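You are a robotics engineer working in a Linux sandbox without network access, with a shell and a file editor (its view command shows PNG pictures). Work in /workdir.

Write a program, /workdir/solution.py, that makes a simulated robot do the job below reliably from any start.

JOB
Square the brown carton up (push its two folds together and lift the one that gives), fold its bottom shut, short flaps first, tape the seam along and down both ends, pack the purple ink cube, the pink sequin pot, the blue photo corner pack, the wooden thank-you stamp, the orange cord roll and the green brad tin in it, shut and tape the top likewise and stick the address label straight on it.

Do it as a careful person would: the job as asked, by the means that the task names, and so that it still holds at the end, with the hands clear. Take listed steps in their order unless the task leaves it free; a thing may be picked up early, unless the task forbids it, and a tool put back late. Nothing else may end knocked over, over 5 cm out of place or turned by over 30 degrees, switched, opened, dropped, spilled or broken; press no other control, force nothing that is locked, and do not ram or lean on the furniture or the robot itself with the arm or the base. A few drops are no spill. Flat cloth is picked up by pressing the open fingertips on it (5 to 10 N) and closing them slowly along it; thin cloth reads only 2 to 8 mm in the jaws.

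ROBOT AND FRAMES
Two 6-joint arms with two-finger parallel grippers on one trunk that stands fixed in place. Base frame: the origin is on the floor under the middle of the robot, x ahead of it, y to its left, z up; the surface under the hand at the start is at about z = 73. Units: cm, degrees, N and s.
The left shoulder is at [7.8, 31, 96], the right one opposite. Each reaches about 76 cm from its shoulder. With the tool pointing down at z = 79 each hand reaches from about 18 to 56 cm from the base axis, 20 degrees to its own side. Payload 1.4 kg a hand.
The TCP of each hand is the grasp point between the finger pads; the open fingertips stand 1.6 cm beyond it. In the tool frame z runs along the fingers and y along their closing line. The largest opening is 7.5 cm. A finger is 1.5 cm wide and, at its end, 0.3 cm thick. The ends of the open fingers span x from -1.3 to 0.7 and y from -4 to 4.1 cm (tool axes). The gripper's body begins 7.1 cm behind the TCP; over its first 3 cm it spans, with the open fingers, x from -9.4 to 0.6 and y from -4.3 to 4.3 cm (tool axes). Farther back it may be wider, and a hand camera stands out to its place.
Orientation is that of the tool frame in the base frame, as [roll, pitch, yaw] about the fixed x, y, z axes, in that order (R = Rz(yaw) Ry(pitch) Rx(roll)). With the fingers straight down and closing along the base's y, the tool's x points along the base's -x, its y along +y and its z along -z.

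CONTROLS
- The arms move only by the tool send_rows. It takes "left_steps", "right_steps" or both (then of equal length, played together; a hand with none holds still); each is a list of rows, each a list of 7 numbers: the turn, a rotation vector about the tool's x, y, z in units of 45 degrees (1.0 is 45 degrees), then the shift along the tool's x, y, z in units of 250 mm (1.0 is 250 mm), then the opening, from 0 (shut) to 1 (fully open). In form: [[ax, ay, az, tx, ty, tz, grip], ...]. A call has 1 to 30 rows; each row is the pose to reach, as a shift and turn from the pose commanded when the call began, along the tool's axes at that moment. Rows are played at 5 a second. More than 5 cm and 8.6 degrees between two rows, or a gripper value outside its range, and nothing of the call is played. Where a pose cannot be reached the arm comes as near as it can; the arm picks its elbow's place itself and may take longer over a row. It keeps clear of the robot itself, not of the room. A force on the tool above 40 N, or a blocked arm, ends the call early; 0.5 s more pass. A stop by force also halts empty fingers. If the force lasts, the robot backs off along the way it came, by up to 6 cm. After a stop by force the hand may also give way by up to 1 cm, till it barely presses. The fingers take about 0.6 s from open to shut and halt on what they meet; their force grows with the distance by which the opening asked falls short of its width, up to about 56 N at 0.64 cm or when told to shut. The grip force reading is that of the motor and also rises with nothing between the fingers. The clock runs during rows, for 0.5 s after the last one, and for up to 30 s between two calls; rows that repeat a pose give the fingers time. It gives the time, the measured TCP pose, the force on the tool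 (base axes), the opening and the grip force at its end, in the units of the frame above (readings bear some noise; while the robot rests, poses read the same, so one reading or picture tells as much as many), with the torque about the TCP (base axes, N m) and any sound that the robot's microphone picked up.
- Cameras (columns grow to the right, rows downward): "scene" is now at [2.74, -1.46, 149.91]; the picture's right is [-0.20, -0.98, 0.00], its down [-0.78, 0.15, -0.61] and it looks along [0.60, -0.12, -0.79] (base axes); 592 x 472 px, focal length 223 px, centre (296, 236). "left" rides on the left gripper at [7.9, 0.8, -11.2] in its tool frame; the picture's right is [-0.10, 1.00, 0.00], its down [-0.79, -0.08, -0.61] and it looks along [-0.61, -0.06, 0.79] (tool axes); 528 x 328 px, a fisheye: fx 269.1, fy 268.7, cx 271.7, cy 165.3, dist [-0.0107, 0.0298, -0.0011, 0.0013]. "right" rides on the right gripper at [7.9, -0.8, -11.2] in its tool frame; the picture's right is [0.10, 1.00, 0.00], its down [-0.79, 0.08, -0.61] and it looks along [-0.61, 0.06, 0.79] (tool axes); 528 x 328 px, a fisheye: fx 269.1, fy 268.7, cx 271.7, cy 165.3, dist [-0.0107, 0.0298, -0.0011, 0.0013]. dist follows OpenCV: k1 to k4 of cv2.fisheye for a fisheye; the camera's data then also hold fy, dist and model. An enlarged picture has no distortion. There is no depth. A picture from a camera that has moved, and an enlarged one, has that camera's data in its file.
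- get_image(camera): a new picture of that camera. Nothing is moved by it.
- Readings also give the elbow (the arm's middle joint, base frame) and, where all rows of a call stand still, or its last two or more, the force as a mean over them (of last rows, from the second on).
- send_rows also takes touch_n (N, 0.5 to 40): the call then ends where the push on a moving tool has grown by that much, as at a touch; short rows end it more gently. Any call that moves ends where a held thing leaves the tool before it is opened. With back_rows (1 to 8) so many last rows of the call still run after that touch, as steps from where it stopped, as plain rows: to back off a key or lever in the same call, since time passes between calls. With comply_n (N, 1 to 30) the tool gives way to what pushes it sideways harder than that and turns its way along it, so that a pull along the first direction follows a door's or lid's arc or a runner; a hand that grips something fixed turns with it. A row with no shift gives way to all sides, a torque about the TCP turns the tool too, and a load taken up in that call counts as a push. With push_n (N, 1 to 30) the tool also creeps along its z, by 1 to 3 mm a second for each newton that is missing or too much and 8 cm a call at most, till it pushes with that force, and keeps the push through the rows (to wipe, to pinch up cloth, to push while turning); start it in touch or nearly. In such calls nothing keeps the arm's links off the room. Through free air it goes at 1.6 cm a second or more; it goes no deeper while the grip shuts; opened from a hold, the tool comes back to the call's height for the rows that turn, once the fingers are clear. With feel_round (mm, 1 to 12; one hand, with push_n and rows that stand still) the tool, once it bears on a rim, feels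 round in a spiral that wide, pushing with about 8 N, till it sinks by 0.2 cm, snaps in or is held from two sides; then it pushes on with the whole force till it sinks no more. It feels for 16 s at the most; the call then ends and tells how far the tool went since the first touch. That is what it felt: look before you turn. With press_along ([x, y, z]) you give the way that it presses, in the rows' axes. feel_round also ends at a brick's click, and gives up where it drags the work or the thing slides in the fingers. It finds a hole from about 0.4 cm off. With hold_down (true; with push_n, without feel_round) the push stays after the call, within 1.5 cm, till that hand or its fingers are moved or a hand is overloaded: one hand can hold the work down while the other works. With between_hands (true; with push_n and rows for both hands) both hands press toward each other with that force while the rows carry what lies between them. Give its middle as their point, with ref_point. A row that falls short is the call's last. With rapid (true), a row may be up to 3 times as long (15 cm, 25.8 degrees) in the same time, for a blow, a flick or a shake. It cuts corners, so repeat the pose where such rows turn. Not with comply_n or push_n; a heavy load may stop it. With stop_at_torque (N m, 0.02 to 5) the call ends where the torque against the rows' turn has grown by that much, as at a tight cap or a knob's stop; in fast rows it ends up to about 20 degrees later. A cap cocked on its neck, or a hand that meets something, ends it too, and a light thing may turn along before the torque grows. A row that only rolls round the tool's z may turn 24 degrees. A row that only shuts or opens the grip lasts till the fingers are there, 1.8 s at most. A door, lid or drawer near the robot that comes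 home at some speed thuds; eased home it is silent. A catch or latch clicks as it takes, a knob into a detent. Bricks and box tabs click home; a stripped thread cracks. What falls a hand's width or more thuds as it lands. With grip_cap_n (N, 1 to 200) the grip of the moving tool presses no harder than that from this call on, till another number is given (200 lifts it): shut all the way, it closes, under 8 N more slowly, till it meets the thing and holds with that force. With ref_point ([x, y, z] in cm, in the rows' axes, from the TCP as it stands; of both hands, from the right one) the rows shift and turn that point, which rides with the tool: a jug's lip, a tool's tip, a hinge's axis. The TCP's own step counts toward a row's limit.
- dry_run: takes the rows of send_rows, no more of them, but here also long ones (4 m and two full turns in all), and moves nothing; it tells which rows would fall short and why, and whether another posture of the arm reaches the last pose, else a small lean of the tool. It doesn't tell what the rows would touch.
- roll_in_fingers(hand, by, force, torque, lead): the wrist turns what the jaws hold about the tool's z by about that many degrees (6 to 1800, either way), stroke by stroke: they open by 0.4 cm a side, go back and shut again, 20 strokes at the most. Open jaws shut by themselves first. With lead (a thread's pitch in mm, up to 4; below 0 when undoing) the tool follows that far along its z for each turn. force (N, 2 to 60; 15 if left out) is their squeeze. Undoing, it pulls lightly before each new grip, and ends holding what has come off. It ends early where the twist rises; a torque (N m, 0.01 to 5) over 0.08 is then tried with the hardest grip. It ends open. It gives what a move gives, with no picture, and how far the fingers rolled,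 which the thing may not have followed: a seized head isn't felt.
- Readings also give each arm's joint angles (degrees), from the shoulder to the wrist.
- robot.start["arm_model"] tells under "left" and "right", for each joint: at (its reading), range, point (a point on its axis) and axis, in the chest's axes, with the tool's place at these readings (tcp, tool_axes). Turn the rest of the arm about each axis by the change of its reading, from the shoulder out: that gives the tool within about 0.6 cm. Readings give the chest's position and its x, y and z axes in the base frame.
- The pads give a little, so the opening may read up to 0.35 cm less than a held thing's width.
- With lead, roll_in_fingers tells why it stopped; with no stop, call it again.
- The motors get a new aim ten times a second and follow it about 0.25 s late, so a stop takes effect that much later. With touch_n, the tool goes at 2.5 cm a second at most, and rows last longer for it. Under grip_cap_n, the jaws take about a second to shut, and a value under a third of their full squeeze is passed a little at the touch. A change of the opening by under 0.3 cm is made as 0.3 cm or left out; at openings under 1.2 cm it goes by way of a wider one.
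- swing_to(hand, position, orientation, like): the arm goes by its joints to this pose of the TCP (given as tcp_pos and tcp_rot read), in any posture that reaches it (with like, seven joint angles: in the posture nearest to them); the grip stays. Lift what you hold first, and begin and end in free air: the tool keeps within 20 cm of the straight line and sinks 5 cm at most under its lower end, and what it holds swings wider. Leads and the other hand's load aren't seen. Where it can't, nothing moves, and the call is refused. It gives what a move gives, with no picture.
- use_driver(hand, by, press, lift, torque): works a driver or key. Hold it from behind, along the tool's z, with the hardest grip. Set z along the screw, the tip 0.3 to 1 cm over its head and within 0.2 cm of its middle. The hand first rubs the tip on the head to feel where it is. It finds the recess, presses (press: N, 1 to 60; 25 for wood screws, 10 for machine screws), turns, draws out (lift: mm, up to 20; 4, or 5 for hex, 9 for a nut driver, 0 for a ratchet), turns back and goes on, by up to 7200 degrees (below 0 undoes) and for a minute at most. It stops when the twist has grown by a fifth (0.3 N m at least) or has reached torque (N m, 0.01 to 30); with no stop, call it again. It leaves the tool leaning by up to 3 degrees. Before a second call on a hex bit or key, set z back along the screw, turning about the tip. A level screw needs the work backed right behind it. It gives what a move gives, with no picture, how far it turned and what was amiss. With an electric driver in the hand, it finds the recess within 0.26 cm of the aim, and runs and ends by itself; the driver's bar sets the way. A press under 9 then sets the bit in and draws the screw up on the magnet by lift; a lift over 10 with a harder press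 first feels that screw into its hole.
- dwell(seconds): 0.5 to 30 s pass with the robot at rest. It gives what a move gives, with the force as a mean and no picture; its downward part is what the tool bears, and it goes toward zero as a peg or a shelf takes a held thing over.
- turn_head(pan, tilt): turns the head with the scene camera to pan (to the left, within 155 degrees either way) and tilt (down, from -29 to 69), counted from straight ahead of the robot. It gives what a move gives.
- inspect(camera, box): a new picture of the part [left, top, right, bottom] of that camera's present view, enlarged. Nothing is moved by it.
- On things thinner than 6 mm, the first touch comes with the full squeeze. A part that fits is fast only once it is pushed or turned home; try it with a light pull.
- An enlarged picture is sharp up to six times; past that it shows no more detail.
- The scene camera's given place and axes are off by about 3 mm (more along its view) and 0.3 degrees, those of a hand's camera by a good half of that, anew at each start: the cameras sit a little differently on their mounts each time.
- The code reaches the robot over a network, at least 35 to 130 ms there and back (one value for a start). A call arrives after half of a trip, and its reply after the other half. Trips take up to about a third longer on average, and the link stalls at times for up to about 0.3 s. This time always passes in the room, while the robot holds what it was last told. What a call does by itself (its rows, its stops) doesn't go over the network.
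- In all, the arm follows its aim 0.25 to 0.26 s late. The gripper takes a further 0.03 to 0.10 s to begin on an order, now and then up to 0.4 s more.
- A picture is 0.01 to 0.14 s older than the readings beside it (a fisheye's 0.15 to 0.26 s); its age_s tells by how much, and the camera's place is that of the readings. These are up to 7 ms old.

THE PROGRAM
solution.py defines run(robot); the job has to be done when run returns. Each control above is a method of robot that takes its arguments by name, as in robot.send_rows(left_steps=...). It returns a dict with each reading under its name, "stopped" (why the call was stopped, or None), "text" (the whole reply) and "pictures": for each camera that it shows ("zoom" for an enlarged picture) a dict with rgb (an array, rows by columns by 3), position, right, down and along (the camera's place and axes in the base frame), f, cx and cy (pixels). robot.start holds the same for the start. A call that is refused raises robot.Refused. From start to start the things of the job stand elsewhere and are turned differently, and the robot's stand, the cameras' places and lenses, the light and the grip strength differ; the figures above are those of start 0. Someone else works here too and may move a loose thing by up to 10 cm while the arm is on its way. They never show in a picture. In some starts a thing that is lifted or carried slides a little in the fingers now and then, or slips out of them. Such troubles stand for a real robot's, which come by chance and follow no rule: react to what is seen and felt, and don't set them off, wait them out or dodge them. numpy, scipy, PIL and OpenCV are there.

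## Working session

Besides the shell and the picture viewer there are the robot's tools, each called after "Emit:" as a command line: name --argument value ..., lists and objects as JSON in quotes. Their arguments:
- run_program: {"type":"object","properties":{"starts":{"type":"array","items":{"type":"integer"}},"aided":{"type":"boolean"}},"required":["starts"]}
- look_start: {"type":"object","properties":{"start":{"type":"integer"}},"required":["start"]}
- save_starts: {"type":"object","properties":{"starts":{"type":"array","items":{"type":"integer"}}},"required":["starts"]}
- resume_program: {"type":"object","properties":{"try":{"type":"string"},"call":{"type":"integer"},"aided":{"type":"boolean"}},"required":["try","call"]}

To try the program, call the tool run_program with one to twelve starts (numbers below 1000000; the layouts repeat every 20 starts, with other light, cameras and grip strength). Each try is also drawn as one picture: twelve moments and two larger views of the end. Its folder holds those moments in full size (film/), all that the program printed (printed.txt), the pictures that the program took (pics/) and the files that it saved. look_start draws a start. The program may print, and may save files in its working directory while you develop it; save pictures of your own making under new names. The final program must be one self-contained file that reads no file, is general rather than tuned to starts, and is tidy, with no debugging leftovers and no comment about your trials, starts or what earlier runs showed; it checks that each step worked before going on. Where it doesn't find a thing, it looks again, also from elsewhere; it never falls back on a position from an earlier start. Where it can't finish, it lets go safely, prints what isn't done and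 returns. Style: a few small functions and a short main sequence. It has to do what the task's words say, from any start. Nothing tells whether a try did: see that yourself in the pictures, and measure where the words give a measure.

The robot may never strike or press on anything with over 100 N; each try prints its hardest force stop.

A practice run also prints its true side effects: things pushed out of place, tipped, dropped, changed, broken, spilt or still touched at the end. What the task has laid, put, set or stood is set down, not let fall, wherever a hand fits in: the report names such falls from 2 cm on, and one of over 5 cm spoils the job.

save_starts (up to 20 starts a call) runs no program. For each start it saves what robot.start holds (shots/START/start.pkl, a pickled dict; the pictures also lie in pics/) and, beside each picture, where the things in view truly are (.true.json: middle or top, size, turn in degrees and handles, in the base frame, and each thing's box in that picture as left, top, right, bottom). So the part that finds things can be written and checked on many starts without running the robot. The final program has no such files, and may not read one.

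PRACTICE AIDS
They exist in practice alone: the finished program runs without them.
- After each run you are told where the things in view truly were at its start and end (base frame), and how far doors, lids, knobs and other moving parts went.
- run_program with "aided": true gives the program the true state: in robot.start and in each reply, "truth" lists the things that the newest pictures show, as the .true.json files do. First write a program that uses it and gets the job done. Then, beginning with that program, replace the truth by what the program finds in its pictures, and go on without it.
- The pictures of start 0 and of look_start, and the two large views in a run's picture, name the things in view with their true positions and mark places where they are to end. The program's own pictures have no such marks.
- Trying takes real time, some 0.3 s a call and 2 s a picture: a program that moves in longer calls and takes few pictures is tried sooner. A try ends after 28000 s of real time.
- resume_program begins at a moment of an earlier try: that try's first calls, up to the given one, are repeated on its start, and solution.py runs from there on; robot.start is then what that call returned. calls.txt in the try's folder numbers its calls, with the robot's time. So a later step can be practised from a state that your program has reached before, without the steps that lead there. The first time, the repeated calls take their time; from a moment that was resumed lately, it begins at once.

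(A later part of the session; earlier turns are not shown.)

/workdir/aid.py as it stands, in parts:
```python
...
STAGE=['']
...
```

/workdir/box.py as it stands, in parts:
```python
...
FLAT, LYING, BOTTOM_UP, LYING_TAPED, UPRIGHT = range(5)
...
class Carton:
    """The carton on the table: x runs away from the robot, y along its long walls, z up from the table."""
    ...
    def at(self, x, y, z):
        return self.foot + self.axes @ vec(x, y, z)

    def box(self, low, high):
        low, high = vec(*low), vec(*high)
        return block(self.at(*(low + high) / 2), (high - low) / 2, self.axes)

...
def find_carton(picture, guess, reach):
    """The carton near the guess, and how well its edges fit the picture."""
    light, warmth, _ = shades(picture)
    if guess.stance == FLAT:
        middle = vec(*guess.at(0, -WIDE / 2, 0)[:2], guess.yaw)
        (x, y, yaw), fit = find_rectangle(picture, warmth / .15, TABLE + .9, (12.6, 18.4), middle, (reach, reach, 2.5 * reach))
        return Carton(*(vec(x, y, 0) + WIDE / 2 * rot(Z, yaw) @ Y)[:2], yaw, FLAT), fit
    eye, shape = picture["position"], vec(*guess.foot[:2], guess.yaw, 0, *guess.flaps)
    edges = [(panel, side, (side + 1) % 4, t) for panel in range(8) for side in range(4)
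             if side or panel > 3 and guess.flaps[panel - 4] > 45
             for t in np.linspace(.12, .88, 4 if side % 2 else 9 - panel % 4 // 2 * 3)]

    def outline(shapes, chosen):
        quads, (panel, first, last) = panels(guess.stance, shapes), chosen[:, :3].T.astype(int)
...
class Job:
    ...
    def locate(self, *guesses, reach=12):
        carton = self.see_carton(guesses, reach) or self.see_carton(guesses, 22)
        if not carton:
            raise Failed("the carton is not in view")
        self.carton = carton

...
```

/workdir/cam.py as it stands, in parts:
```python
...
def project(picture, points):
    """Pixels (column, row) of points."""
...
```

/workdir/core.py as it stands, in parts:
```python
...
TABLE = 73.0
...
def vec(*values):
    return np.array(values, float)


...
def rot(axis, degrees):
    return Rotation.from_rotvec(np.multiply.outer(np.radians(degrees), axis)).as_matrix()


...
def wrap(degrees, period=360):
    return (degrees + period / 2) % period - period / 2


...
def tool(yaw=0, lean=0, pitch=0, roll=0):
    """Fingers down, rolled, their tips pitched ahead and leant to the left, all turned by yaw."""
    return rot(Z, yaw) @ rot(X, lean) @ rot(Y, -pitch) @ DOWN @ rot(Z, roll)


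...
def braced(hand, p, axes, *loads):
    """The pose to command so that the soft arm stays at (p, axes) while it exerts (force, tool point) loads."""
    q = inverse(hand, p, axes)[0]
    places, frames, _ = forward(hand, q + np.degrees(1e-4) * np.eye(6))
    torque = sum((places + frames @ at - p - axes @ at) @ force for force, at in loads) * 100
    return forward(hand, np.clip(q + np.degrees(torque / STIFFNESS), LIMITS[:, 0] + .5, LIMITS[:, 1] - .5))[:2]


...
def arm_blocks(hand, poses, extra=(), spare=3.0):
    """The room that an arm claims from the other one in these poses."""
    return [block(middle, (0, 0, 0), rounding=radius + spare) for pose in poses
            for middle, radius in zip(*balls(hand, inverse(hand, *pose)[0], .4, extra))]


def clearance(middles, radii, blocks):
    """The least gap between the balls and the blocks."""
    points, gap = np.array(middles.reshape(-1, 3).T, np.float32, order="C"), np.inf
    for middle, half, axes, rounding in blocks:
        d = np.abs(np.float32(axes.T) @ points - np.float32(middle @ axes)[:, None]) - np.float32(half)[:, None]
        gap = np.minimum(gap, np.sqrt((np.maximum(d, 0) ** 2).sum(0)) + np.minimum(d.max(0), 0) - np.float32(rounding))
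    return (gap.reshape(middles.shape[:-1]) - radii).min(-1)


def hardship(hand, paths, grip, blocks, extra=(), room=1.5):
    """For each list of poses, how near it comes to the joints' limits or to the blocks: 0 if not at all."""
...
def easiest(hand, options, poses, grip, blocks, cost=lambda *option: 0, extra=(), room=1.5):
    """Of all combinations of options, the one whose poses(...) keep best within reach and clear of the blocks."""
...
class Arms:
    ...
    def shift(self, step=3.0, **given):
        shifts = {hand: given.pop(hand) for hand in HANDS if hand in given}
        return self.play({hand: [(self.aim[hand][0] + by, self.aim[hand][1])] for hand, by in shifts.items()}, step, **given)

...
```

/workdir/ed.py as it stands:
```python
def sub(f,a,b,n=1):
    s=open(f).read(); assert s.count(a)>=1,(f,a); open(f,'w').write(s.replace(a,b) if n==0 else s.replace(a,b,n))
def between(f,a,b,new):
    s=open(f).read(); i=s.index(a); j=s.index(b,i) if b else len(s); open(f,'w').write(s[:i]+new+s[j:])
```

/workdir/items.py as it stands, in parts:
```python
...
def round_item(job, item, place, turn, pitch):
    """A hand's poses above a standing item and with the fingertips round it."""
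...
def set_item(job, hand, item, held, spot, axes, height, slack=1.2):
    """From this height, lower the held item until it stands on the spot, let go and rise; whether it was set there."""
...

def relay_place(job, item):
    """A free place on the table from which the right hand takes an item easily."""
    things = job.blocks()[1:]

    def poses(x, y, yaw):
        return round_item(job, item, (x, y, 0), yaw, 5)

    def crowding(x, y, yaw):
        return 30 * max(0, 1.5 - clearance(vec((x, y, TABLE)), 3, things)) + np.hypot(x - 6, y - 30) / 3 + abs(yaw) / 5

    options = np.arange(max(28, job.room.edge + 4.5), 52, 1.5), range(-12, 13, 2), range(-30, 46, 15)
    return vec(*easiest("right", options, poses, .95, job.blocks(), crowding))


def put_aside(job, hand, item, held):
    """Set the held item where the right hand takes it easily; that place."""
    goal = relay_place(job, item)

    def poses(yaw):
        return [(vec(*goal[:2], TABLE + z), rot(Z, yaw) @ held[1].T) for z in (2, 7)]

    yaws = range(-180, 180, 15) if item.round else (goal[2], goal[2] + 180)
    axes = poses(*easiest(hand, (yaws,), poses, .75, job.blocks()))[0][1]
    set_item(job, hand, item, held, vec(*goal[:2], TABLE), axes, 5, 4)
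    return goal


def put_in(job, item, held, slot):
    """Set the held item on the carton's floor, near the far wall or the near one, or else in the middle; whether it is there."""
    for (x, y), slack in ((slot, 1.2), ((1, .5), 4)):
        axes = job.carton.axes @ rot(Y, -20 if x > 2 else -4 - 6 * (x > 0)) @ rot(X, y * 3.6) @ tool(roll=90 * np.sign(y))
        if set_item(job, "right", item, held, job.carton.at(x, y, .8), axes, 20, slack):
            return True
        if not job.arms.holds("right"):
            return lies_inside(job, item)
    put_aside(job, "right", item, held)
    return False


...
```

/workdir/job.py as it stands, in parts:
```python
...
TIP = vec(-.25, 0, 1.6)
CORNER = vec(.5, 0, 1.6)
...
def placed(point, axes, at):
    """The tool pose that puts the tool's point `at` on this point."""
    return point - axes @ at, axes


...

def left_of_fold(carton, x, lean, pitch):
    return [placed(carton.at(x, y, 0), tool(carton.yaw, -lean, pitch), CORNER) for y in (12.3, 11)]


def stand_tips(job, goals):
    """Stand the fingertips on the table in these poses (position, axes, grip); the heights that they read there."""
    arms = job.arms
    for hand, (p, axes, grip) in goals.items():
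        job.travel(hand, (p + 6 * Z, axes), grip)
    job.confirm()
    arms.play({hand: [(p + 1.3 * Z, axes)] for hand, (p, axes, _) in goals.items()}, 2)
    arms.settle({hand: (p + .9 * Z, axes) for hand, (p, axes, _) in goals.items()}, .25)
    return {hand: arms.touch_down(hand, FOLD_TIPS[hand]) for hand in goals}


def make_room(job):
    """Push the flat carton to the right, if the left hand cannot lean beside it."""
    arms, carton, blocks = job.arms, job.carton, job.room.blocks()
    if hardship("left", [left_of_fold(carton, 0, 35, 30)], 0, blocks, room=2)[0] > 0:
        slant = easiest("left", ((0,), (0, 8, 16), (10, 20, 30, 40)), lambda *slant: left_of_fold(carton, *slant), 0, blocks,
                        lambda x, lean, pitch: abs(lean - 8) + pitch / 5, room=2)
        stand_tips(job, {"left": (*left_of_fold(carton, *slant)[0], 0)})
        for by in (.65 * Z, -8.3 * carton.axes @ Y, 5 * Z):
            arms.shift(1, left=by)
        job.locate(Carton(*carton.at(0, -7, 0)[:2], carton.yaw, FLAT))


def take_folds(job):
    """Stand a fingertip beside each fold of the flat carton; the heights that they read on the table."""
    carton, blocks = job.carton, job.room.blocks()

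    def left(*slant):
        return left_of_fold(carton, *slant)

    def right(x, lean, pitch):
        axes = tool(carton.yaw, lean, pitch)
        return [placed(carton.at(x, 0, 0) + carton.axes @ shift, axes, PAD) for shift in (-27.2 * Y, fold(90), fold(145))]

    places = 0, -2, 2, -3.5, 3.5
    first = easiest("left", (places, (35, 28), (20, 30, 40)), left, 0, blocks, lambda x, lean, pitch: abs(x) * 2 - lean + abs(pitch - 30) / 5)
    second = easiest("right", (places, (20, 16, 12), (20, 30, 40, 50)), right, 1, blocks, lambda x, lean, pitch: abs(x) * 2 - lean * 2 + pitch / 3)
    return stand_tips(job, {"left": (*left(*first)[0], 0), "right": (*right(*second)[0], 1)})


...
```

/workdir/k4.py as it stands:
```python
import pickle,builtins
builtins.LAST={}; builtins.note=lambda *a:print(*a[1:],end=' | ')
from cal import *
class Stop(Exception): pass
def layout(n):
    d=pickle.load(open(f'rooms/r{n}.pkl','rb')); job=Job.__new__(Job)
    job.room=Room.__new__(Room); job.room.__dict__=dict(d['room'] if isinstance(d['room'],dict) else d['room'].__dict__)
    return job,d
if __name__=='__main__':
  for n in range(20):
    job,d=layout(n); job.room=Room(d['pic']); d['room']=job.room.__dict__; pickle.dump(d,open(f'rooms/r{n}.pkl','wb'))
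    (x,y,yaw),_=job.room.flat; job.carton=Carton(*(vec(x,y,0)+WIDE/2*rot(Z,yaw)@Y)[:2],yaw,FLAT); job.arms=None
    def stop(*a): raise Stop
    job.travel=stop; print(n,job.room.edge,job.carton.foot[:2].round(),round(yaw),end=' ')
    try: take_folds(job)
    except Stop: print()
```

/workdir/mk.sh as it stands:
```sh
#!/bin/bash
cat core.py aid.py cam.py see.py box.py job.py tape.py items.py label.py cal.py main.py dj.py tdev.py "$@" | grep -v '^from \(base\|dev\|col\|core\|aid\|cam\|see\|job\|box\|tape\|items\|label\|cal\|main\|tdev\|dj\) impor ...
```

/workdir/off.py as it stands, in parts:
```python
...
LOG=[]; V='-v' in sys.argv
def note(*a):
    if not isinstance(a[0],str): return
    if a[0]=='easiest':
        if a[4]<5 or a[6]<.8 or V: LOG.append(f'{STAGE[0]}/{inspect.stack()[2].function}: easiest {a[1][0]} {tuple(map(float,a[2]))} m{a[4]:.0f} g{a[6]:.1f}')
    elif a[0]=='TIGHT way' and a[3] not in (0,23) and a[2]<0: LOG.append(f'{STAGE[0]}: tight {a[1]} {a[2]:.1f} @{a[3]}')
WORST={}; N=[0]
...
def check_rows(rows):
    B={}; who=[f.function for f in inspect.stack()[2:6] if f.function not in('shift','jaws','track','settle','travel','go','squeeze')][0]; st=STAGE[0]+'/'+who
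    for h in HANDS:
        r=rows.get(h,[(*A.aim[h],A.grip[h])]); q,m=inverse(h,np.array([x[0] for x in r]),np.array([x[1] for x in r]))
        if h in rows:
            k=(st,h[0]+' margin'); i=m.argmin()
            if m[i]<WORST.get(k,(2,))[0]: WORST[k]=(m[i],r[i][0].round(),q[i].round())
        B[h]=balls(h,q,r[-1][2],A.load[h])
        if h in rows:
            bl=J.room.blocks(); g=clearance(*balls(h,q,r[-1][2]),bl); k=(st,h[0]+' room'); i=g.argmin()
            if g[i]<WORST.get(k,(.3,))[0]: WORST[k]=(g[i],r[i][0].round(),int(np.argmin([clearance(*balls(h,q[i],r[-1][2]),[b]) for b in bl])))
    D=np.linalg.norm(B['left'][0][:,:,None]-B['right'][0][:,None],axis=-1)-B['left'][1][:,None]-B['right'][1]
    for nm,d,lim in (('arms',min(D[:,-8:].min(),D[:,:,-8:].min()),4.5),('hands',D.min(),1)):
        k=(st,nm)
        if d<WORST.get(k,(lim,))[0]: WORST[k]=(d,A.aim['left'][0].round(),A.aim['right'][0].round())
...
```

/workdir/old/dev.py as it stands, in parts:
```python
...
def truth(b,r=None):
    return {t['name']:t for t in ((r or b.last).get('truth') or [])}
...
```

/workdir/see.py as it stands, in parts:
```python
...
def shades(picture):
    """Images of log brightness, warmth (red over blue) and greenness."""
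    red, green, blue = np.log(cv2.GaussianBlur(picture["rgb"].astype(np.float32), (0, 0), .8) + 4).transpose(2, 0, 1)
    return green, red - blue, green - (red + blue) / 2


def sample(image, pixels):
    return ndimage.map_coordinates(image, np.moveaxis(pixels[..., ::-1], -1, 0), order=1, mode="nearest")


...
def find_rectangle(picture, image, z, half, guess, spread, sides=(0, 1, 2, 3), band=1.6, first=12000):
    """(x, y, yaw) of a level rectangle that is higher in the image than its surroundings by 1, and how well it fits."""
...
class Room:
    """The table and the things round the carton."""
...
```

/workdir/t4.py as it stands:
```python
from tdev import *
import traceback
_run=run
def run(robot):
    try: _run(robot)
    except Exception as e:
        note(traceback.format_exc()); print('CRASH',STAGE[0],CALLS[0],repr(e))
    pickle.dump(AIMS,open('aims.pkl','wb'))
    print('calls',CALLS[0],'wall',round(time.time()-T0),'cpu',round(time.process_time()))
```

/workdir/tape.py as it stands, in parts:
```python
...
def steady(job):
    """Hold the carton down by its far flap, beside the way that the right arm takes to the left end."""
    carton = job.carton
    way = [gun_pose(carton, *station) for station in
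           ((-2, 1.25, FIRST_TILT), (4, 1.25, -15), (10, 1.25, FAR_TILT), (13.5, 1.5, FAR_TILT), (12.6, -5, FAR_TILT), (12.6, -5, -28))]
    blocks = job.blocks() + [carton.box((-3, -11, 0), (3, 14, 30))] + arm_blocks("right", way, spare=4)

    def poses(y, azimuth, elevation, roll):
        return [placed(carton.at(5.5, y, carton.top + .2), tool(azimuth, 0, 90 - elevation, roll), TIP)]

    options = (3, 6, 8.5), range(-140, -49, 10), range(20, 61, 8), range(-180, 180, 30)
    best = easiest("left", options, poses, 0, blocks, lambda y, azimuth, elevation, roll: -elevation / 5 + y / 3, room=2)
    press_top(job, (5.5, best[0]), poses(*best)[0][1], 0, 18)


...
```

```bash
cd /workdir; tail -22 /tmp/off.txt | cut -c1-170; cat > k9.py <<'E'
from k4 import *
builtins.note=lambda *a:0
for n in range(20):
    job,d=layout(n); t=d['truth']['brown carton']; r=[]
    for reach in (18,22):
        c,fit=find_carton(d['pic'],Carton(job.room.edge+18,-17,0,FLAT),reach); r.append((round(fit,2),(c.foot[:2]-t['centre'][:2]).round(1),round(wrap(c.yaw-t['yaw']-90,180))))
    light,warmth,_=shades(d['pic']); c=Carton(*t['centre'][:2],wrap(t['yaw']+90,180),FLAT)
    pts=np.array([[c.at(x,-7.5,.9) for x in (-10,10,-15,15)]]); print(n,*r,sample(warmth,project(d['pic'],pts)).round(2),sample(light,project(d['pic'],pts)).round(2))
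E
python3 k9.py | sed 's/np.float32//g;s/np.float64//g'
```

```text
  File "/workdir/off.py", line 83, in one
    try: (lab if f is stick_label else f)(J)
         ~~~~~~~~~~~~~~~~~~~~~~~~~~~~~~~~^^^
  File "<string>", line 1837, in pack_all
  File "<string>", line 1837, in <genexpr>
  File "<string>", line 1767, in attempt
  File "<string>", line 1517, in pack
  File "/workdir/off.py", line 61, in locate_item
    t=[t for t in job.truth.values() if item.name.split()[0] in t['name'] and 'size' in t][0]; yaw=t['yaw']+90*(t['size'][0]>t['size'][1]+.3)
                                                                ~^^^^^^^^
KeyError: 'name'
"""

The above exception was the direct cause of the following exception:

Traceback (most recent call last):
  File "/workdir/off.py", line 89, in <module>
    for o in p.imap(one,[int(a) for a in sys.argv[1:] if a.isdigit()] or range(20)): print(o,flush=True)
             ~~~~~~^^^^^^^^^^^^^^^^^^^^^^^^^^^^^^^^^^^^^^^^^^^^^^^^^^^^^^^^^^^^^^^^
KeyError: 'name'
0 ((0.85), array([0. , 0.4]), 0) ((0.85), array([0. , 0.4]), 0) [[ 0.19  0.2  -0.03 -0.05]] [[4.98 4.94 5.   4.72]]
1 ((0.57), array([-0.7, -0.7]), 1) ((0.57), array([-0.7, -0.2]), 1) [[0.22 0.25 0.03 0.05]] [[5.08 4.93 4.84 4.83]]
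2 ((0.86), array([-0.2, -0.2]), 0) ((0.86), array([-0.2, -0.2]), 0) [[ 0.18  0.19 -0.05 -0.03]] [[4.96 4.95 4.97 4.93]]
3 ((0.8), array([-0.5, -0.3]), 0) ((0.81), array([-0.5, -0.4]), 0) [[ 0.18  0.17 -0.04 -0.05]] [[4.95 5.01 4.75 5.01]]
4 ((0.74), array([-0.3, -0.8]), 0) ((0.73), array([-0.3, -0.8]), 0) [[0.22 0.26 0.01 0.05]] [[5.02 4.8  4.98 4.65]]
5 ((0.66), array([ 0.3, -0.4]), 0) ((0.66), array([ 0.4, -0.4]), 0) [[ 0.23  0.21  0.01 -0.01]] [[4.97 4.99 4.97 4.86]]
6 ((0.84), array([-0. ,  0.2]), 0) ((0.83), array([-0. ,  0.2]), 0) [[ 0.2   0.19 -0.05 -0.06]] [[4.8  4.85 4.8  4.91]]
7 ((0.85), array([ 0.1, -1. ]), 0) ((0.85), array([ 0.1, -1. ]), 0) [[ 0.14  0.16 -0.06 -0.06]] [[5.06 4.96 5.11 4.99]]
8 ((0.76), array([-0.,  0.]), 0) ((0.76), array([-0.,  0.]), 0) [[0.26 0.27 0.05 0.04]] [[4.92 4.88 4.89 4.88]]
9 ((0.83), array([ 0.4, -0.6]), 0) ((0.83), array([ 0.4, -0.6]), 0) [[ 0.17  0.2  -0.04 -0.03]] [[4.99 4.9  5.09 4.88]]
10 ((0.86), array([0.5, 0.3]), 1) ((0.86), array([0.5, 0.3]), 1) [[ 0.16  0.17 -0.05 -0.08]] [[4.89 4.87 4.92 4.91]]
11 ((0.84), array([-0.1,  0.4]), 1) ((0.84), array([-0.1,  0.4]), 1) [[ 0.13  0.13 -0.08 -0.07]] [[5.1  5.1  5.09 5.11]]
12 ((0.56), array([-0.4, -0.2]), 0) ((0.56), array([-0.4, -0.2]), 0) [[ 0.2   0.26 -0.02  0.05]] [[4.95 4.64 4.91 4.52]]
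13 ((0.71), array([-0.5, -0. ]), 0) ((0.71), array([-0.5, -0. ]), 0) [[0.24 0.25 0.03 0.03]] [[5.05 5.01 4.94 4.97]]
14 ((0.72), array([0.6, 0. ]), 0) ((0.72), array([0.6, 0. ]), 0) [[0.28 0.26 0.04 0.04]] [[4.8  4.85 4.77 4.87]]
15 ((0.73), array([ 0.4, -0.7]), -1) ((0.72), array([ 0.3, -0.6]), -1) [[ 0.17  0.15 -0.07 -0.07]] [[4.77 4.88 4.71 4.92]]
16 ((0.75), array([ 0.2, -0.1]), 0) ((0.75), array([ 0.2, -0.1]), 0) [[ 0.24  0.25 -0.26  0.02]] [[4.84 4.81 3.86 4.79]]
17 ((0.82), array([ 0.1, -0.1]), 0) ((0.82), array([ 0.1, -0.1]), 0) [[ 0.23  0.23 -0.3   0.03]] [[4.89 4.9  3.89 4.88]]
18 ((0.72), array([-0. , -0.1]), 0) ((0.71), array([-0. , -0.1]), 0) [[ 0.24  0.31 -0.    0.12]] [[4.92 4.62 4.77 4.46]]
19 ((0.58), array([0.6, 0.3]), 0) ((0.57), array([0.5, 0.3]), 0) [[0.29 0.29 0.08 0.09]] [[5.14 5.13 5.13 5.05]]
```

```bash
cd /workdir; python3 - <<'E'
from ed import *
sub('box.py','find_rectangle(picture, warmth / .15, TABLE + .9','find_rectangle(picture, warmth / .1, TABLE + .9')
sub('job.py','''def left_of_fold(carton, x, lean, pitch):
    return [placed(carton.at(x, y, 0), tool(carton.yaw, -lean, pitch), CORNER) for y in (12.3, 11)]
''','''def left_of_fold(carton, x, lean, pitch, push=0):
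    return [placed(carton.at(x, y, z), tool(carton.yaw, -lean, pitch), CORNER) for y, z in ((12.3, 0), (11 - push, 0), (11 - push, 6))]
''')
sub('job.py','''        slant = easiest("left", ((0,), (0, 8, 16), (10, 20, 30, 40)), lambda *slant: left_of_fold(carton, *slant), 0, blocks,
                        lambda x, lean, pitch: abs(lean - 8) + pitch / 5, room=2)
        stand_tips(job, {"left": (*left_of_fold(carton, *slant)[0], 0)})
''','''        slant = easiest("left", (range(-16, 17, 8), range(10, 61, 10)), lambda *slant: left_of_fold(carton, 0, *slant, 7), 0, blocks,
                        lambda lean, pitch: abs(lean - 8) + pitch / 5, room=2)
        stand_tips(job, {"left": (*left_of_fold(carton, 0, *slant)[0], 0)})
''')
between('items.py','def relay_place(job, item):','def put_in(','''def put_aside(job, hand, item, held):
    """Set the held item on a free place of the table from which the right hand takes it easily; that place."""
    spots = list(itertools.product(np.arange(max(28, job.room.edge + 4.5), job.room.edge + 22, 2), range(-12, 13, 2)))
    blocks, yaws = job.blocks(), range(-180, 180, 15)
    spots = np.array([spot for spot in spots if clearance(vec((*spot, TABLE)), 3, blocks[1:]) > 1.5] or spots)
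    places = [(*spot, yaw) for spot in spots for yaw in yaws]

    def setting(x, y, yaw):
        return [(vec(x, y, TABLE + z), rot(Z, yaw) @ held[1].T) for z in (2, 7)]

    taking = hardship("right", [round_item(job, item, place, 0, 5) for place in places], .95, blocks).reshape(len(spots), -1, 1 if item.round else 6)
    costs = hardship(hand, [setting(*place) for place in places], .75, blocks).reshape(taking.shape) + taking.min(1, keepdims=True)
    x, y, yaw = places[np.argmin(costs + np.linalg.norm(spots - (6, 30), axis=1)[:, None, None] / 3)]
    note("aside", x, y, yaw, costs.min())
    set_item(job, hand, item, held, vec(x, y, TABLE), setting(x, y, yaw)[0][1], 5, 4)
    return vec(x, y, yaw)


''')
sub('tape.py','''        return [placed(carton.at(5.5, y, carton.top + .2), tool(azimuth, 0, 90 - elevation, roll), TIP)]
''','''        pose = placed(carton.at(5.5, y, carton.top + .2), tool(azimuth, 0, 90 - elevation, roll), TIP)
        return [pose, braced("left", *pose, (-18 * Z, CORNER))]
''')
sub('tape.py','arm_blocks("right", way, spare=4)','arm_blocks("right", way, job.arms.load["right"], 3)')
sub('off.py',"t=[t for t in job.truth.values() if item.name.split()[0] in t['name'] and 'size' in t][0]","t=[t for k,t in job.truth.items() if item.name.split()[0] in k and 'size' in t][0]")
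sub('off.py',"if a[4]<5 or a[6]<.8 or V:","if inspect.stack()[2].function=='best_grasp' and a[1]=='right': return\n        if a[4]<5 or a[6]<.6 or V or inspect.stack()[2].function=='steady':")
sub('off.py',"    elif a[0]=='TIGHT way'","    elif a[0]=='aside' and a[4]>15: LOG.append(f'{STAGE[0]}: aside {a[1:]}')\n    elif a[0]=='TIGHT way'")
sub('off.py',"if g[i]<WORST.get(k,(.3,))[0]:","if g[i]<WORST.get(k,(.3,))[0] and who!='take_gun':")
E
./mk.sh t4.py; time python3 off.py 0 3 9 16 2>&1 | cut -c1-170
```

```text
== layout 0 edge 37.05 flat [ 55.84 -20.14] 5 fit 0.95
   9slide/slide: easiest l (40.0, 6.0) m3 g12.0
   13tape/steady: easiest l (8.5, -110.0, 20.0, -180.0) m17 g0.6
   31tape/steady: easiest l (8.5, -100.0, 20.0, -90.0) m23 g0.1
   31tape/tape_seam arms 4.3 [49. -6. 80.] [ 33.   2. 103.]
== layout 3 edge 26.05 flat [ 39.88 -26.72] 15 fit 0.90
   13tape/steady: easiest l (6.0, -110.0, 20.0, -90.0) m20 g1.2
   20pack: aside (np.float64(30.55), np.float64(-10.0), -75, np.float64(293.4540176391602))
   20pack: aside (np.float64(30.55), np.float64(-10.0), -30, np.float64(201.00550079345703))
   31tape/steady: easiest l (6.0, -110.0, 20.0, -90.0) m20 g1.2
   20pack/set_item l room -0.1 [ 31. -10.  80.] 1
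   20pack/park l room -0.1 [ 31. -10.  80.] 1
== layout 9 edge 32.3 flat [ 55.59 -14.65] -22 fit 0.94
   5square_up/make_room: easiest l (16.0, 50.0) m49 g-1.8
   13tape/steady: easiest l (6.0, -110.0, 20.0, -90.0) m9 g1.2
   31tape/steady: easiest l (6.0, -110.0, 20.0, -90.0) m16 g1.2
   5square_up/stand_tips l room -1.7 [60. -3. 76.] 7
   5square_up/touch_down l room -1.8 [60. -3. 74.] 10
   5square_up/make_room l room -1.9 [59. -3. 75.] 10
   13tape/press_top l margin -3.7 [45. -9. 94.] [28. 75. 19. 65. 22. 23.]
   13tape/release l margin -0.1 [47. -4. 91.] [24. 71. 28. 69. 31. 11.]
   13tape/park l margin -0.1 [47. -4. 91.] [24. 71. 28. 69. 31. 11.]
== layout 16 edge 20.05 flat [32.98 -9.87] 7 fit 0.84
   13tape/steady: easiest l (6.0, -110.0, 20.0, -90.0) m20 g1.2
   21pack/best_grasp: easiest l (-90.0, 0.0) m42 g-1.1
   22pack/best_grasp: easiest l (-150.0, -10.0) m40 g0.4
   23pack/best_grasp: easiest l (150.0, -10.0) m24 g0.5
   31tape/steady: easiest l (6.0, -110.0, 20.0, -90.0) m20 g1.2
   21pack/take_item l room -1.1 [22. 12. 81.] 1
   33tidy_up/lay_gun r room -0.8 [ 29. -45.  80.] 1
   33tidy_up/park r room -0.2 [ 29. -45.  81.] 1
real	0m23.573s
user	0m43.970s
sys	0m0.673s
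```

```bash
cd /workdir; grep -h "easiest left" runs/09[45]_start1/printed.txt runs/08[12]_start1/printed.txt | cut -c1-150; python3 off.py -v 3 2>&1 | grep "^   20pack" | cut -c1-170; cat > k6.py <<'E'
from k4 import *
builtins.note=lambda *a:0
job,d=layout(9); job.room=Room(d['pic']); c,_=find_carton(d['pic'],Carton(job.room.edge+18,-17,0,FLAT),18); B=job.room.blocks()
for roll in (0,90,180,270):
  for lean in (-30,-20,-10,0,10):
    print(roll,lean,end=': ')
    for pitch in (10,20,30,40,50,60):
        P=[placed(c.at(0,y,z),tool(c.yaw,-lean,pitch,roll),CORNER) for y,z in ((12.3,0),(4,0),(4,6))]
        hardship('left',[P],0,B); print(f"m{LAST['margin'][0]:4.0f} g{LAST['gap'][0]:4.1f}",end=' | ')
    print()
E
python3 k6.py
```

```text
[490] easiest left (0, 34) margin 63.0 gap 3.7
[489] easiest left (0, 34) margin 63.0 gap 3.7
[533] easiest left (6, -100, 52, -90) margin 29.0 gap 2.6
[216] easiest left (55, 0) margin 21.0 gap 3.6
[231] easiest left (55, 0) margin 39.0 gap 3.1
[172] easiest left (6, -90, 52, -90) margin 38.0 gap 2.0
[216] easiest left (55, 0) margin 21.0 gap 3.6
[232] easiest left (45, 0) margin 41.0 gap 3.0
   20pack/best_grasp: easiest l (-90.0, 0.0) m39 g1.6
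   20pack: aside (np.float64(30.55), np.float64(-10.0), -75, np.float64(293.4540176391602))
   20pack/best_grasp: easiest l (0.0, 35.0) m65 g1.7
   20pack: aside (np.float64(30.55), np.float64(-10.0), -30, np.float64(201.00550079345703))
   20pack/set_item l room -0.1 [ 31. -10.  80.] 1
   20pack/park l room -0.1 [ 31. -10.  80.] 1
0 -30: m-177 g 1.1 | m-134 g 1.9 | m -89 g 1.7 | m -43 g 0.6 | m  -1 g-1.2 | m  33 g-2.9 | 
0 -20: m-161 g 0.8 | m-118 g 1.4 | m -74 g 1.0 | m -30 g 0.2 | m  11 g-1.6 | m  43 g-2.9 | 
0 -10: m-146 g 0.4 | m-103 g 0.4 | m -60 g-0.1 | m -17 g 0.1 | m  23 g-1.9 | m  47 g-2.8 | 
0 0: m-133 g-0.3 | m -89 g-0.5 | m -46 g-0.9 | m  -4 g-1.1 | m  34 g-1.8 | m  49 g-2.8 | 
0 10: m-121 g-0.9 | m -77 g-1.3 | m -34 g-1.5 | m   8 g-2.2 | m  45 g-1.8 | m  51 g-2.8 | 
90 -30: m-152 g 0.8 | m-110 g 0.3 | m -68 g-0.5 | m -29 g-1.8 | m   5 g-3.0 | m  13 g-4.4 | 
90 -20: m-135 g 2.1 | m -93 g 1.8 | m -52 g 1.2 | m -15 g-0.0 | m  16 g-1.4 | m  22 g-2.8 | 
90 -10: m-118 g 2.1 | m -77 g 2.6 | m -37 g 2.2 | m  -1 g 1.6 | m  28 g 0.3 | m  30 g-1.3 | 
90 0: m-103 g 1.3 | m -61 g 2.2 | m -22 g 1.9 | m  14 g 0.6 | m  39 g-0.9 | m  37 g-0.0 | 
90 10: m -88 g 0.5 | m -47 g 1.4 | m  -8 g 0.4 | m  27 g-0.9 | m  45 g-1.7 | m  45 g 0.5 | 
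180 -30: m -88 g 1.2 | m -52 g 1.4 | m -59 g-0.3 | m -58 g-2.1 | m -58 g-4.0 | m -49 g-5.8 | 
180 -20: m -70 g 1.2 | m -52 g 1.6 | m -56 g 0.1 | m -61 g-1.7 | m -60 g-3.6 | m -58 g-5.6 | 
180 -10: m -54 g 0.5 | m -52 g 0.6 | m -54 g-0.0 | m -57 g-1.5 | m -60 g-3.5 | m -61 g-5.4 | 
180 0: m -51 g-0.4 | m -51 g-0.8 | m -52 g-1.2 | m -52 g-1.3 | m -54 g-3.3 | m -55 g-5.2 | 
180 10: m -53 g-1.2 | m -51 g-1.8 | m -49 g-2.2 | m -48 g-1.5 | m -47 g-3.5 | m -47 g-5.4 | 
270 -30: m-116 g 0.2 | m -71 g-0.7 | m -25 g 0.4 | m  18 g-0.5 | m  36 g-1.2 | m  43 g-1.1 | 
270 -20: m -99 g-0.8 | m -55 g-1.1 | m -12 g-0.6 | m  24 g-1.3 | m  29 g-1.7 | m  35 g-1.8 | 
270 -10: m -85 g-1.7 | m -42 g-1.7 | m   0 g-1.6 | m  20 g-2.5 | m  24 g-2.0 | m  27 g-2.5 | 
270 0: m -73 g-2.4 | m -30 g-2.3 | m  12 g-3.0 | m  16 g-3.0 | m  18 g-3.1 | m  20 g-3.0 | 
270 10: m -63 g-3.0 | m -20 g-3.9 | m  13 g-4.1 | m  12 g-3.9 | m  12 g-4.1 | m  12 g-3.2 | 
```

```bash
cd /workdir; python3 - <<'E'
from ed import *
between('job.py','def left_of_fold(','def stand_tips(','''def left_of_fold(carton, x=0, lean=35, pitch=30):
    return [placed(carton.at(x, y, 0), tool(carton.yaw, -lean, pitch), CORNER) for y in (12.3, 11)]


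''')
between('job.py','    if hardship("left", [left_of_fold(carton, 0, 35, 30)]','def take_folds(','''
    def poses(lean, pitch, roll):
        return [placed(carton.at(0, y, z), tool(carton.yaw, -lean, pitch, roll), TIP) for y, z in ((12.4 + roll / 130, 0), (4, 0), (4, 4))]

    if hardship("left", [left_of_fold(carton)], 0, blocks, room=2)[0] > 0:
        start, end, _ = poses(*easiest("left", ((-8, 0, 8, 16), range(10, 61, 4), (0, 90)), poses, 0, blocks,
                                       lambda lean, pitch, roll: abs(lean - 8) + pitch / 5 + roll / 9))
        stand_tips(job, {"left": (*start, 0)})
        for by in (.65 * Z, end[0] - start[0], 4 * Z):
            arms.shift(1, left=by)
        job.locate(Carton(*carton.at(0, -7.3, 0)[:2], carton.yaw, FLAT))


''')
sub('tape.py','''    blocks = job.blocks() + [carton.box((-3, -11, 0), (3, 14, 30))] + arm_blocks("right", way, job.arms.load["right"], 3)
''','''    blocks = job.blocks() + [carton.box((-3, -11, 0), (3, 14, 30))] + arm_blocks("right", way, spare=4)
''')
sub('items.py','job.room.edge + 22, 2), range(-12, 13, 2)))','job.room.edge + 20, 2.5), range(-11, 11)))')
sub('items.py','3, blocks[1:]) > 1.5]','3, blocks[1:]) > .6]')
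E
./mk.sh t4.py; time python3 off.py 2>&1 | cut -c1-170 | sed 's/np.float64//g'
```

```text
== layout 0 edge 37.05 flat [ 55.84 -20.14] 5 fit 0.95
   5square_up/make_room: easiest l (16.0, 50.0, 0.0) m9 g0.1
   9slide/slide: easiest l (40.0, 6.0) m3 g12.0
   13tape/steady: easiest l (8.5, -80.0, 28.0, -60.0) m44 g1.2
   31tape/steady: easiest l (8.5, -90.0, 36.0, -60.0) m43 g1.5
   5square_up/touch_down l room 0.2 [53. -8. 74.] 0
   5square_up/make_room l room 0.2 [53. -8. 74.] 0
   13tape/tape_seam arms 4.1 [47. -5. 87.] [ 33.   2. 110.]
   31tape/tape_seam arms 3.2 [47. -5. 81.] [ 35.  -0. 103.]
   31tape/release arms 3.7 [47. -5. 81.] [ 34.   2. 106.]
== layout 1 edge 25.8 flat [ 40.96 -13.44] -15 fit 0.68
   13tape/steady: easiest l (8.5, -90.0, 44.0, -30.0) m47 g1.6
   31tape/steady: easiest l (8.5, -90.0, 44.0, -30.0) m53 g1.6
   13tape/tape_seam hands -0.1 [41. -5. 89.] [ 30.  -3. 104.]
   13tape/tape_seam arms 2.7 [41. -5. 89.] [ 27.   1. 104.]
   13tape/release arms 2.7 [41. -5. 89.] [ 27.   1. 113.]
   31tape/tape_seam hands -0.2 [40. -5. 82.] [30. -3. 96.]
   31tape/tape_seam arms 2.6 [40. -5. 82.] [27.  1. 97.]
   31tape/release arms 2.6 [40. -5. 82.] [ 27.   1. 106.]
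== layout 2 edge 36.8 flat [ 54.1  -15.22] -8 fit 0.96
   9slide/slide: easiest l (40.0, 6.0) m4 g11.9
   13tape/steady: easiest l (8.5, -80.0, 28.0, -60.0) m44 g1.2
   31tape/steady: easiest l (8.5, -90.0, 36.0, -60.0) m43 g1.5
   13tape/tape_seam arms 4.2 [46. -5. 87.] [ 33.   2. 110.]
   31tape/tape_seam arms 3.3 [47. -5. 81.] [ 35.  -0. 103.]
   31tape/release arms 3.7 [47. -5. 81.] [ 33.   2. 106.]
== layout 3 edge 26.05 flat [ 39.88 -26.72] 15 fit 0.90
   13tape/steady: easiest l (8.5, -90.0, 44.0, -30.0) m47 g1.6
   20pack: aside ((30.55), (-8.0), 150, (17.63045409751883))
   31tape/steady: easiest l (8.5, -90.0, 44.0, -30.0) m53 g1.6
   13tape/tape_seam hands -0.1 [41. -5. 89.] [ 30.  -3. 104.]
   13tape/tape_seam arms 2.7 [41. -5. 89.] [ 27.   1. 104.]
   13tape/release arms 2.7 [41. -5. 89.] [ 27.   1. 113.]
   31tape/tape_seam hands -0.2 [40. -5. 82.] [30. -3. 96.]
   31tape/tape_seam arms 2.6 [40. -5. 82.] [27.  1. 97.]
   31tape/release arms 2.6 [40. -5. 82.] [ 27.   1. 106.]
== layout 4 edge 30.55 flat [ 48.53 -13.81] 0 fit 0.86
   13tape/steady: easiest l (8.5, -90.0, 44.0, -30.0) m47 g1.6
   31tape/steady: easiest l (8.5, -120.0, 36.0, 0.0) m27 g1.7
   13tape/tape_seam hands -0.1 [41. -5. 89.] [ 30.  -3. 104.]
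   13tape/tape_seam arms 2.7 [41. -5. 89.] [ 27.   1. 104.]
   13tape/release arms 2.7 [41. -5. 89.] [ 27.   1. 113.]
   31tape/tape_seam hands -0.9 [42. -5. 82.] [ 30.  -3. 101.]
   31tape/tape_seam arms 2.6 [42. -5. 82.] [ 29.  -0. 103.]
   31tape/release arms 2.7 [42. -5. 82.] [ 27.   1. 106.]
== layout 5 edge 26.55 flat [ 50.97 -17.16] 2 fit 0.78
   13tape/steady: easiest l (8.5, -90.0, 44.0, -30.0) m47 g1.6
   31tape/steady: easiest l (8.5, -90.0, 44.0, -30.0) m53 g1.6
   13tape/tape_seam hands -0.1 [41. -5. 89.] [ 30.  -3. 104.]
   13tape/tape_seam arms 2.7 [41. -5. 89.] [ 27.   1. 104.]
   13tape/release arms 2.7 [41. -5. 89.] [ 27.   1. 113.]
   31tape/tape_seam hands -0.2 [40. -5. 82.] [30. -3. 96.]
   31tape/tape_seam arms 2.6 [40. -5. 82.] [27.  1. 97.]
   31tape/release arms 2.6 [40. -5. 82.] [ 27.   1. 106.]
== layout 6 edge 19.8 flat [ 35.4  -14.37] 12 fit 0.94
   13tape/steady: easiest l (8.5, -90.0, 44.0, -30.0) m47 g1.6
   31tape/steady: easiest l (8.5, -90.0, 44.0, -30.0) m53 g1.6
   13tape/tape_seam hands -0.1 [41. -5. 89.] [ 30.  -3. 104.]
   13tape/tape_seam arms 2.7 [41. -5. 89.] [ 27.   1. 104.]
   13tape/release arms 2.7 [41. -5. 89.] [ 27.   1. 113.]
   31tape/tape_seam hands -0.2 [40. -5. 82.] [30. -3. 96.]
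   31tape/tape_seam arms 2.6 [40. -5. 82.] [27.  1. 97.]
   31tape/release arms 2.6 [40. -5. 82.] [ 27.   1. 106.]
== layout 7 edge 26.8 flat [ 49.39 -19.85] -20 fit 0.95
   13tape/steady: easiest l (8.5, -90.0, 44.0, -30.0) m47 g1.6
   31tape/steady: easiest l (8.5, -120.0, 36.0, 0.0) m27 g1.7
   13tape/tape_seam hands -0.1 [41. -5. 89.] [ 30.  -3. 104.]
   13tape/tape_seam arms 2.7 [41. -5. 89.] [ 27.   1. 104.]
   13tape/release arms 2.7 [41. -5. 89.] [ 27.   1. 113.]
   31tape/tape_seam hands -0.9 [42. -5. 82.] [ 30.  -3. 101.]
   31tape/tape_seam arms 2.6 [42. -5. 82.] [ 29.  -0. 103.]
   31tape/release arms 2.7 [42. -5. 82.] [ 27.   1. 106.]
== layout 8 edge 30.55 flat [ 50.52 -11.44] 0 fit 0.87
   13tape/steady: easiest l (8.5, -90.0, 44.0, -30.0) m47 g1.6
   31tape/steady: easiest l (8.5, -120.0, 36.0, 0.0) m27 g1.7
   13tape/tape_seam hands -0.1 [41. -5. 89.] [ 30.  -3. 104.]
   13tape/tape_seam arms 2.7 [41. -5. 89.] [ 27.   1. 104.]
   13tape/release arms 2.7 [41. -5. 89.] [ 27.   1. 113.]
   31tape/tape_seam hands -0.9 [42. -5. 82.] [ 30.  -3. 101.]
   31tape/tape_seam arms 2.6 [42. -5. 82.] [ 29.  -0. 103.]
   31tape/release arms 2.7 [42. -5. 82.] [ 27.   1. 106.]
== layout 9 edge 32.3 flat [ 55.59 -14.65] -22 fit 0.94
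   13tape/steady: easiest l (8.5, -70.0, 36.0, -60.0) m60 g1.6
   31tape/steady: easiest l (8.5, -90.0, 44.0, -30.0) m52 g1.6
   13tape/tape_seam arms 3.2 [41. -4. 88.] [ 29.   1. 110.]
   13tape/tape_seam hands 0.2 [41. -4. 88.] [ 30.  -1. 104.]
   13tape/release arms 3.7 [41. -4. 88.] [ 29.   1. 113.]
   31tape/tape_seam hands -0.3 [42. -5. 82.] [31. -3. 96.]
   31tape/tape_seam arms 2.4 [42. -5. 82.] [29.  2. 97.]
   31tape/release arms 2.4 [42. -5. 82.] [ 29.   1. 106.]
== layout 10 edge 31.05 flat [ 51.   -16.18] 1 fit 0.96
   13tape/steady: easiest l (8.5, -90.0, 44.0, -30.0) m47 g1.6
   31tape/steady: easiest l (8.5, -120.0, 36.0, 0.0) m27 g1.7
   13tape/tape_seam hands -0.1 [41. -5. 89.] [ 30.  -3. 104.]
   13tape/tape_seam arms 2.7 [41. -5. 89.] [ 27.   1. 104.]
   13tape/release arms 2.7 [41. -5. 89.] [ 27.   1. 113.]
   31tape/tape_seam hands -0.9 [42. -5. 82.] [ 30.  -3. 101.]
   31tape/tape_seam arms 2.6 [42. -5. 82.] [ 29.  -0. 103.]
   31tape/release arms 2.7 [42. -5. 82.] [ 27.   1. 106.]
== layout 11 edge 21.55 flat [ 38.62 -23.92] 3 fit 0.95
   13tape/steady: easiest l (8.5, -90.0, 44.0, -30.0) m47 g1.6
   31tape/steady: easiest l (8.5, -90.0, 44.0, -30.0) m53 g1.6
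   13tape/tape_seam hands -0.1 [41. -5. 89.] [ 30.  -3. 104.]
   13tape/tape_seam arms 2.7 [41. -5. 89.] [ 27.   1. 104.]
   13tape/release arms 2.7 [41. -5. 89.] [ 27.   1. 113.]
   31tape/tape_seam hands -0.2 [40. -5. 82.] [30. -3. 96.]
   31tape/tape_seam arms 2.6 [40. -5. 82.] [27.  1. 97.]
   31tape/release arms 2.6 [40. -5. 82.] [ 27.   1. 106.]
== layout 12 edge 26.05 flat [ 45.83 -16.41] -4 fit 0.64
   13tape/steady: easiest l (8.5, -90.0, 44.0, -30.0) m47 g1.6
   31tape/steady: easiest l (8.5, -90.0, 44.0, -30.0) m53 g1.6
   13tape/tape_seam hands -0.1 [41. -5. 89.] [ 30.  -3. 104.]
   13tape/tape_seam arms 2.7 [41. -5. 89.] [ 27.   1. 104.]
   13tape/release arms 2.7 [41. -5. 89.] [ 27.   1. 113.]
   31tape/tape_seam hands -0.2 [40. -5. 82.] [30. -3. 96.]
   31tape/tape_seam arms 2.6 [40. -5. 82.] [27.  1. 97.]
   31tape/release arms 2.6 [40. -5. 82.] [ 27.   1. 106.]
== layout 13 edge 30.3 flat [ 50.09 -11.63] -1 fit 0.84
   13tape/steady: easiest l (8.5, -90.0, 44.0, -30.0) m47 g1.6
   31tape/steady: easiest l (8.5, -120.0, 36.0, 0.0) m27 g1.7
   13tape/tape_seam hands -0.1 [41. -5. 89.] [ 30.  -3. 104.]
   13tape/tape_seam arms 2.7 [41. -5. 89.] [ 27.   1. 104.]
   13tape/release arms 2.7 [41. -5. 89.] [ 27.   1. 113.]
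   31tape/tape_seam hands -0.9 [42. -5. 82.] [ 30.  -3. 101.]
   31tape/tape_seam arms 2.6 [42. -5. 82.] [ 29.  -0. 103.]
   31tape/release arms 2.7 [42. -5. 82.] [ 27.   1. 106.]
== layout 14 edge 22.05 flat [ 40.42 -20.08] 10 fit 0.83
   13tape/steady: easiest l (8.5, -90.0, 44.0, -30.0) m47 g1.6
   31tape/steady: easiest l (8.5, -90.0, 44.0, -30.0) m53 g1.6
   13tape/tape_seam hands -0.1 [41. -5. 89.] [ 30.  -3. 104.]
   13tape/tape_seam arms 2.7 [41. -5. 89.] [ 27.   1. 104.]
   13tape/release arms 2.7 [41. -5. 89.] [ 27.   1. 113.]
   31tape/tape_seam hands -0.2 [40. -5. 82.] [30. -3. 96.]
   31tape/tape_seam arms 2.6 [40. -5. 82.] [27.  1. 97.]
   31tape/release arms 2.6 [40. -5. 82.] [ 27.   1. 106.]
== layout 15 edge 32.3 flat [ 45.93 -16.9 ] 31 fit 0.90
   13tape/steady: easiest l (8.5, -70.0, 36.0, -60.0) m60 g1.6
   31tape/steady: easiest l (8.5, -90.0, 44.0, -30.0) m52 g1.6
   13tape/tape_seam arms 3.2 [41. -4. 88.] [ 29.   1. 110.]
   13tape/tape_seam hands 0.2 [41. -4. 88.] [ 30.  -1. 104.]
   13tape/release arms 3.7 [41. -4. 88.] [ 29.   1. 113.]
   31tape/tape_seam hands -0.3 [42. -5. 82.] [31. -3. 96.]
   31tape/tape_seam arms 2.4 [42. -5. 82.] [29.  2. 97.]
   31tape/release arms 2.4 [42. -5. 82.] [ 29.   1. 106.]
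== layout 16 edge 20.05 flat [32.98 -9.87] 7 fit 0.84
   13tape/steady: easiest l (8.5, -90.0, 44.0, -30.0) m47 g1.6
   21pack/best_grasp: easiest l (-90.0, 0.0) m42 g-1.1
   22pack/best_grasp: easiest l (-150.0, -10.0) m40 g0.4
   23pack/best_grasp: easiest l (150.0, -10.0) m24 g0.5
   31tape/steady: easiest l (8.5, -120.0, 36.0, 0.0) m27 g1.7
   13tape/tape_seam hands -0.1 [41. -5. 89.] [ 30.  -3. 104.]
   13tape/tape_seam arms 2.7 [41. -5. 89.] [ 27.   1. 104.]
   13tape/release arms 2.7 [41. -5. 89.] [ 27.   1. 113.]
   21pack/take_item l room -1.1 [22. 12. 81.] 1
   31tape/tape_seam hands -0.9 [42. -5. 82.] [ 30.  -3. 101.]
   31tape/tape_seam arms 2.6 [42. -5. 82.] [ 29.  -0. 103.]
   31tape/release arms 2.7 [42. -5. 82.] [ 27.   1. 106.]
   33tidy_up/lay_gun r room -0.8 [ 29. -45.  80.] 1
   33tidy_up/park r room -0.2 [ 29. -45.  81.] 1
== layout 17 edge 20.05 flat [ 35.04 -25.  ] -17 fit 0.90
   13tape/steady: easiest l (8.5, -90.0, 44.0, -30.0) m47 g1.6
   21pack/best_grasp: easiest l (90.0, -10.0) m3 g-0.1
   31tape/steady: easiest l (8.5, -90.0, 44.0, -30.0) m53 g1.6
   5square_up/pop_open r room 0.2 [ 31. -42.  81.] 1
   13tape/tape_seam hands -0.1 [41. -5. 89.] [ 30.  -3. 104.]
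   13tape/tape_seam arms 2.7 [41. -5. 89.] [ 27.   1. 104.]
   13tape/release arms 2.7 [41. -5. 89.] [ 27.   1. 113.]
   21pack/take_item l room -0.1 [22.  4. 81.] 1
   31tape/tape_seam hands -0.2 [40. -5. 82.] [30. -3. 96.]
   31tape/tape_seam arms 2.6 [40. -5. 82.] [27.  1. 97.]
   31tape/release arms 2.6 [40. -5. 82.] [ 27.   1. 106.]
== layout 18 edge 19.8 flat [ 35.49 -11.59] -0 fit 0.81
   13tape/steady: easiest l (8.5, -90.0, 44.0, -30.0) m47 g1.6
   21pack/best_grasp: easiest l (90.0, -10.0) m7 g-0.7
   31tape/steady: easiest l (8.5, -90.0, 44.0, -30.0) m53 g1.6
   13tape/tape_seam hands -0.1 [41. -5. 89.] [ 30.  -3. 104.]
   13tape/tape_seam arms 2.7 [41. -5. 89.] [ 27.   1. 104.]
   13tape/release arms 2.7 [41. -5. 89.] [ 27.   1. 113.]
   21pack/take_item l room -0.7 [23. 16. 81.] 1
   31tape/tape_seam hands -0.2 [40. -5. 82.] [30. -3. 96.]
   31tape/tape_seam arms 2.6 [40. -5. 82.] [27.  1. 97.]
   31tape/release arms 2.6 [40. -5. 82.] [ 27.   1. 106.]
== layout 19 edge 36.3 flat [ 54.2  -14.35] -15 fit 0.73
   10fold_and_tape/fold_long_flaps: easiest r (0.0, 4.0) m4 g16.6
   13tape/steady: easiest l (8.5, -80.0, 36.0, -60.0) m50 g1.3
   31tape/steady: easiest l (8.5, -70.0, 36.0, -60.0) m58 g1.5
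   13tape/tape_seam arms 3.4 [46. -5. 88.] [ 33.   2. 110.]
   13tape/tape_seam hands 0.9 [46. -5. 88.] [ 35.  -3. 104.]
   13tape/release arms 4.0 [46. -5. 88.] [ 33.   1. 114.]
   31tape/tape_seam arms 2.5 [45. -4. 80.] [ 33.   2. 103.]
   31tape/tape_seam hands 0.1 [45. -4. 80.] [34. -0. 97.]
   31tape/release arms 3.1 [45. -4. 80.] [ 33.   2. 106.]
real	2m4.671s
user	4m0.573s
sys	0m2.811s
```

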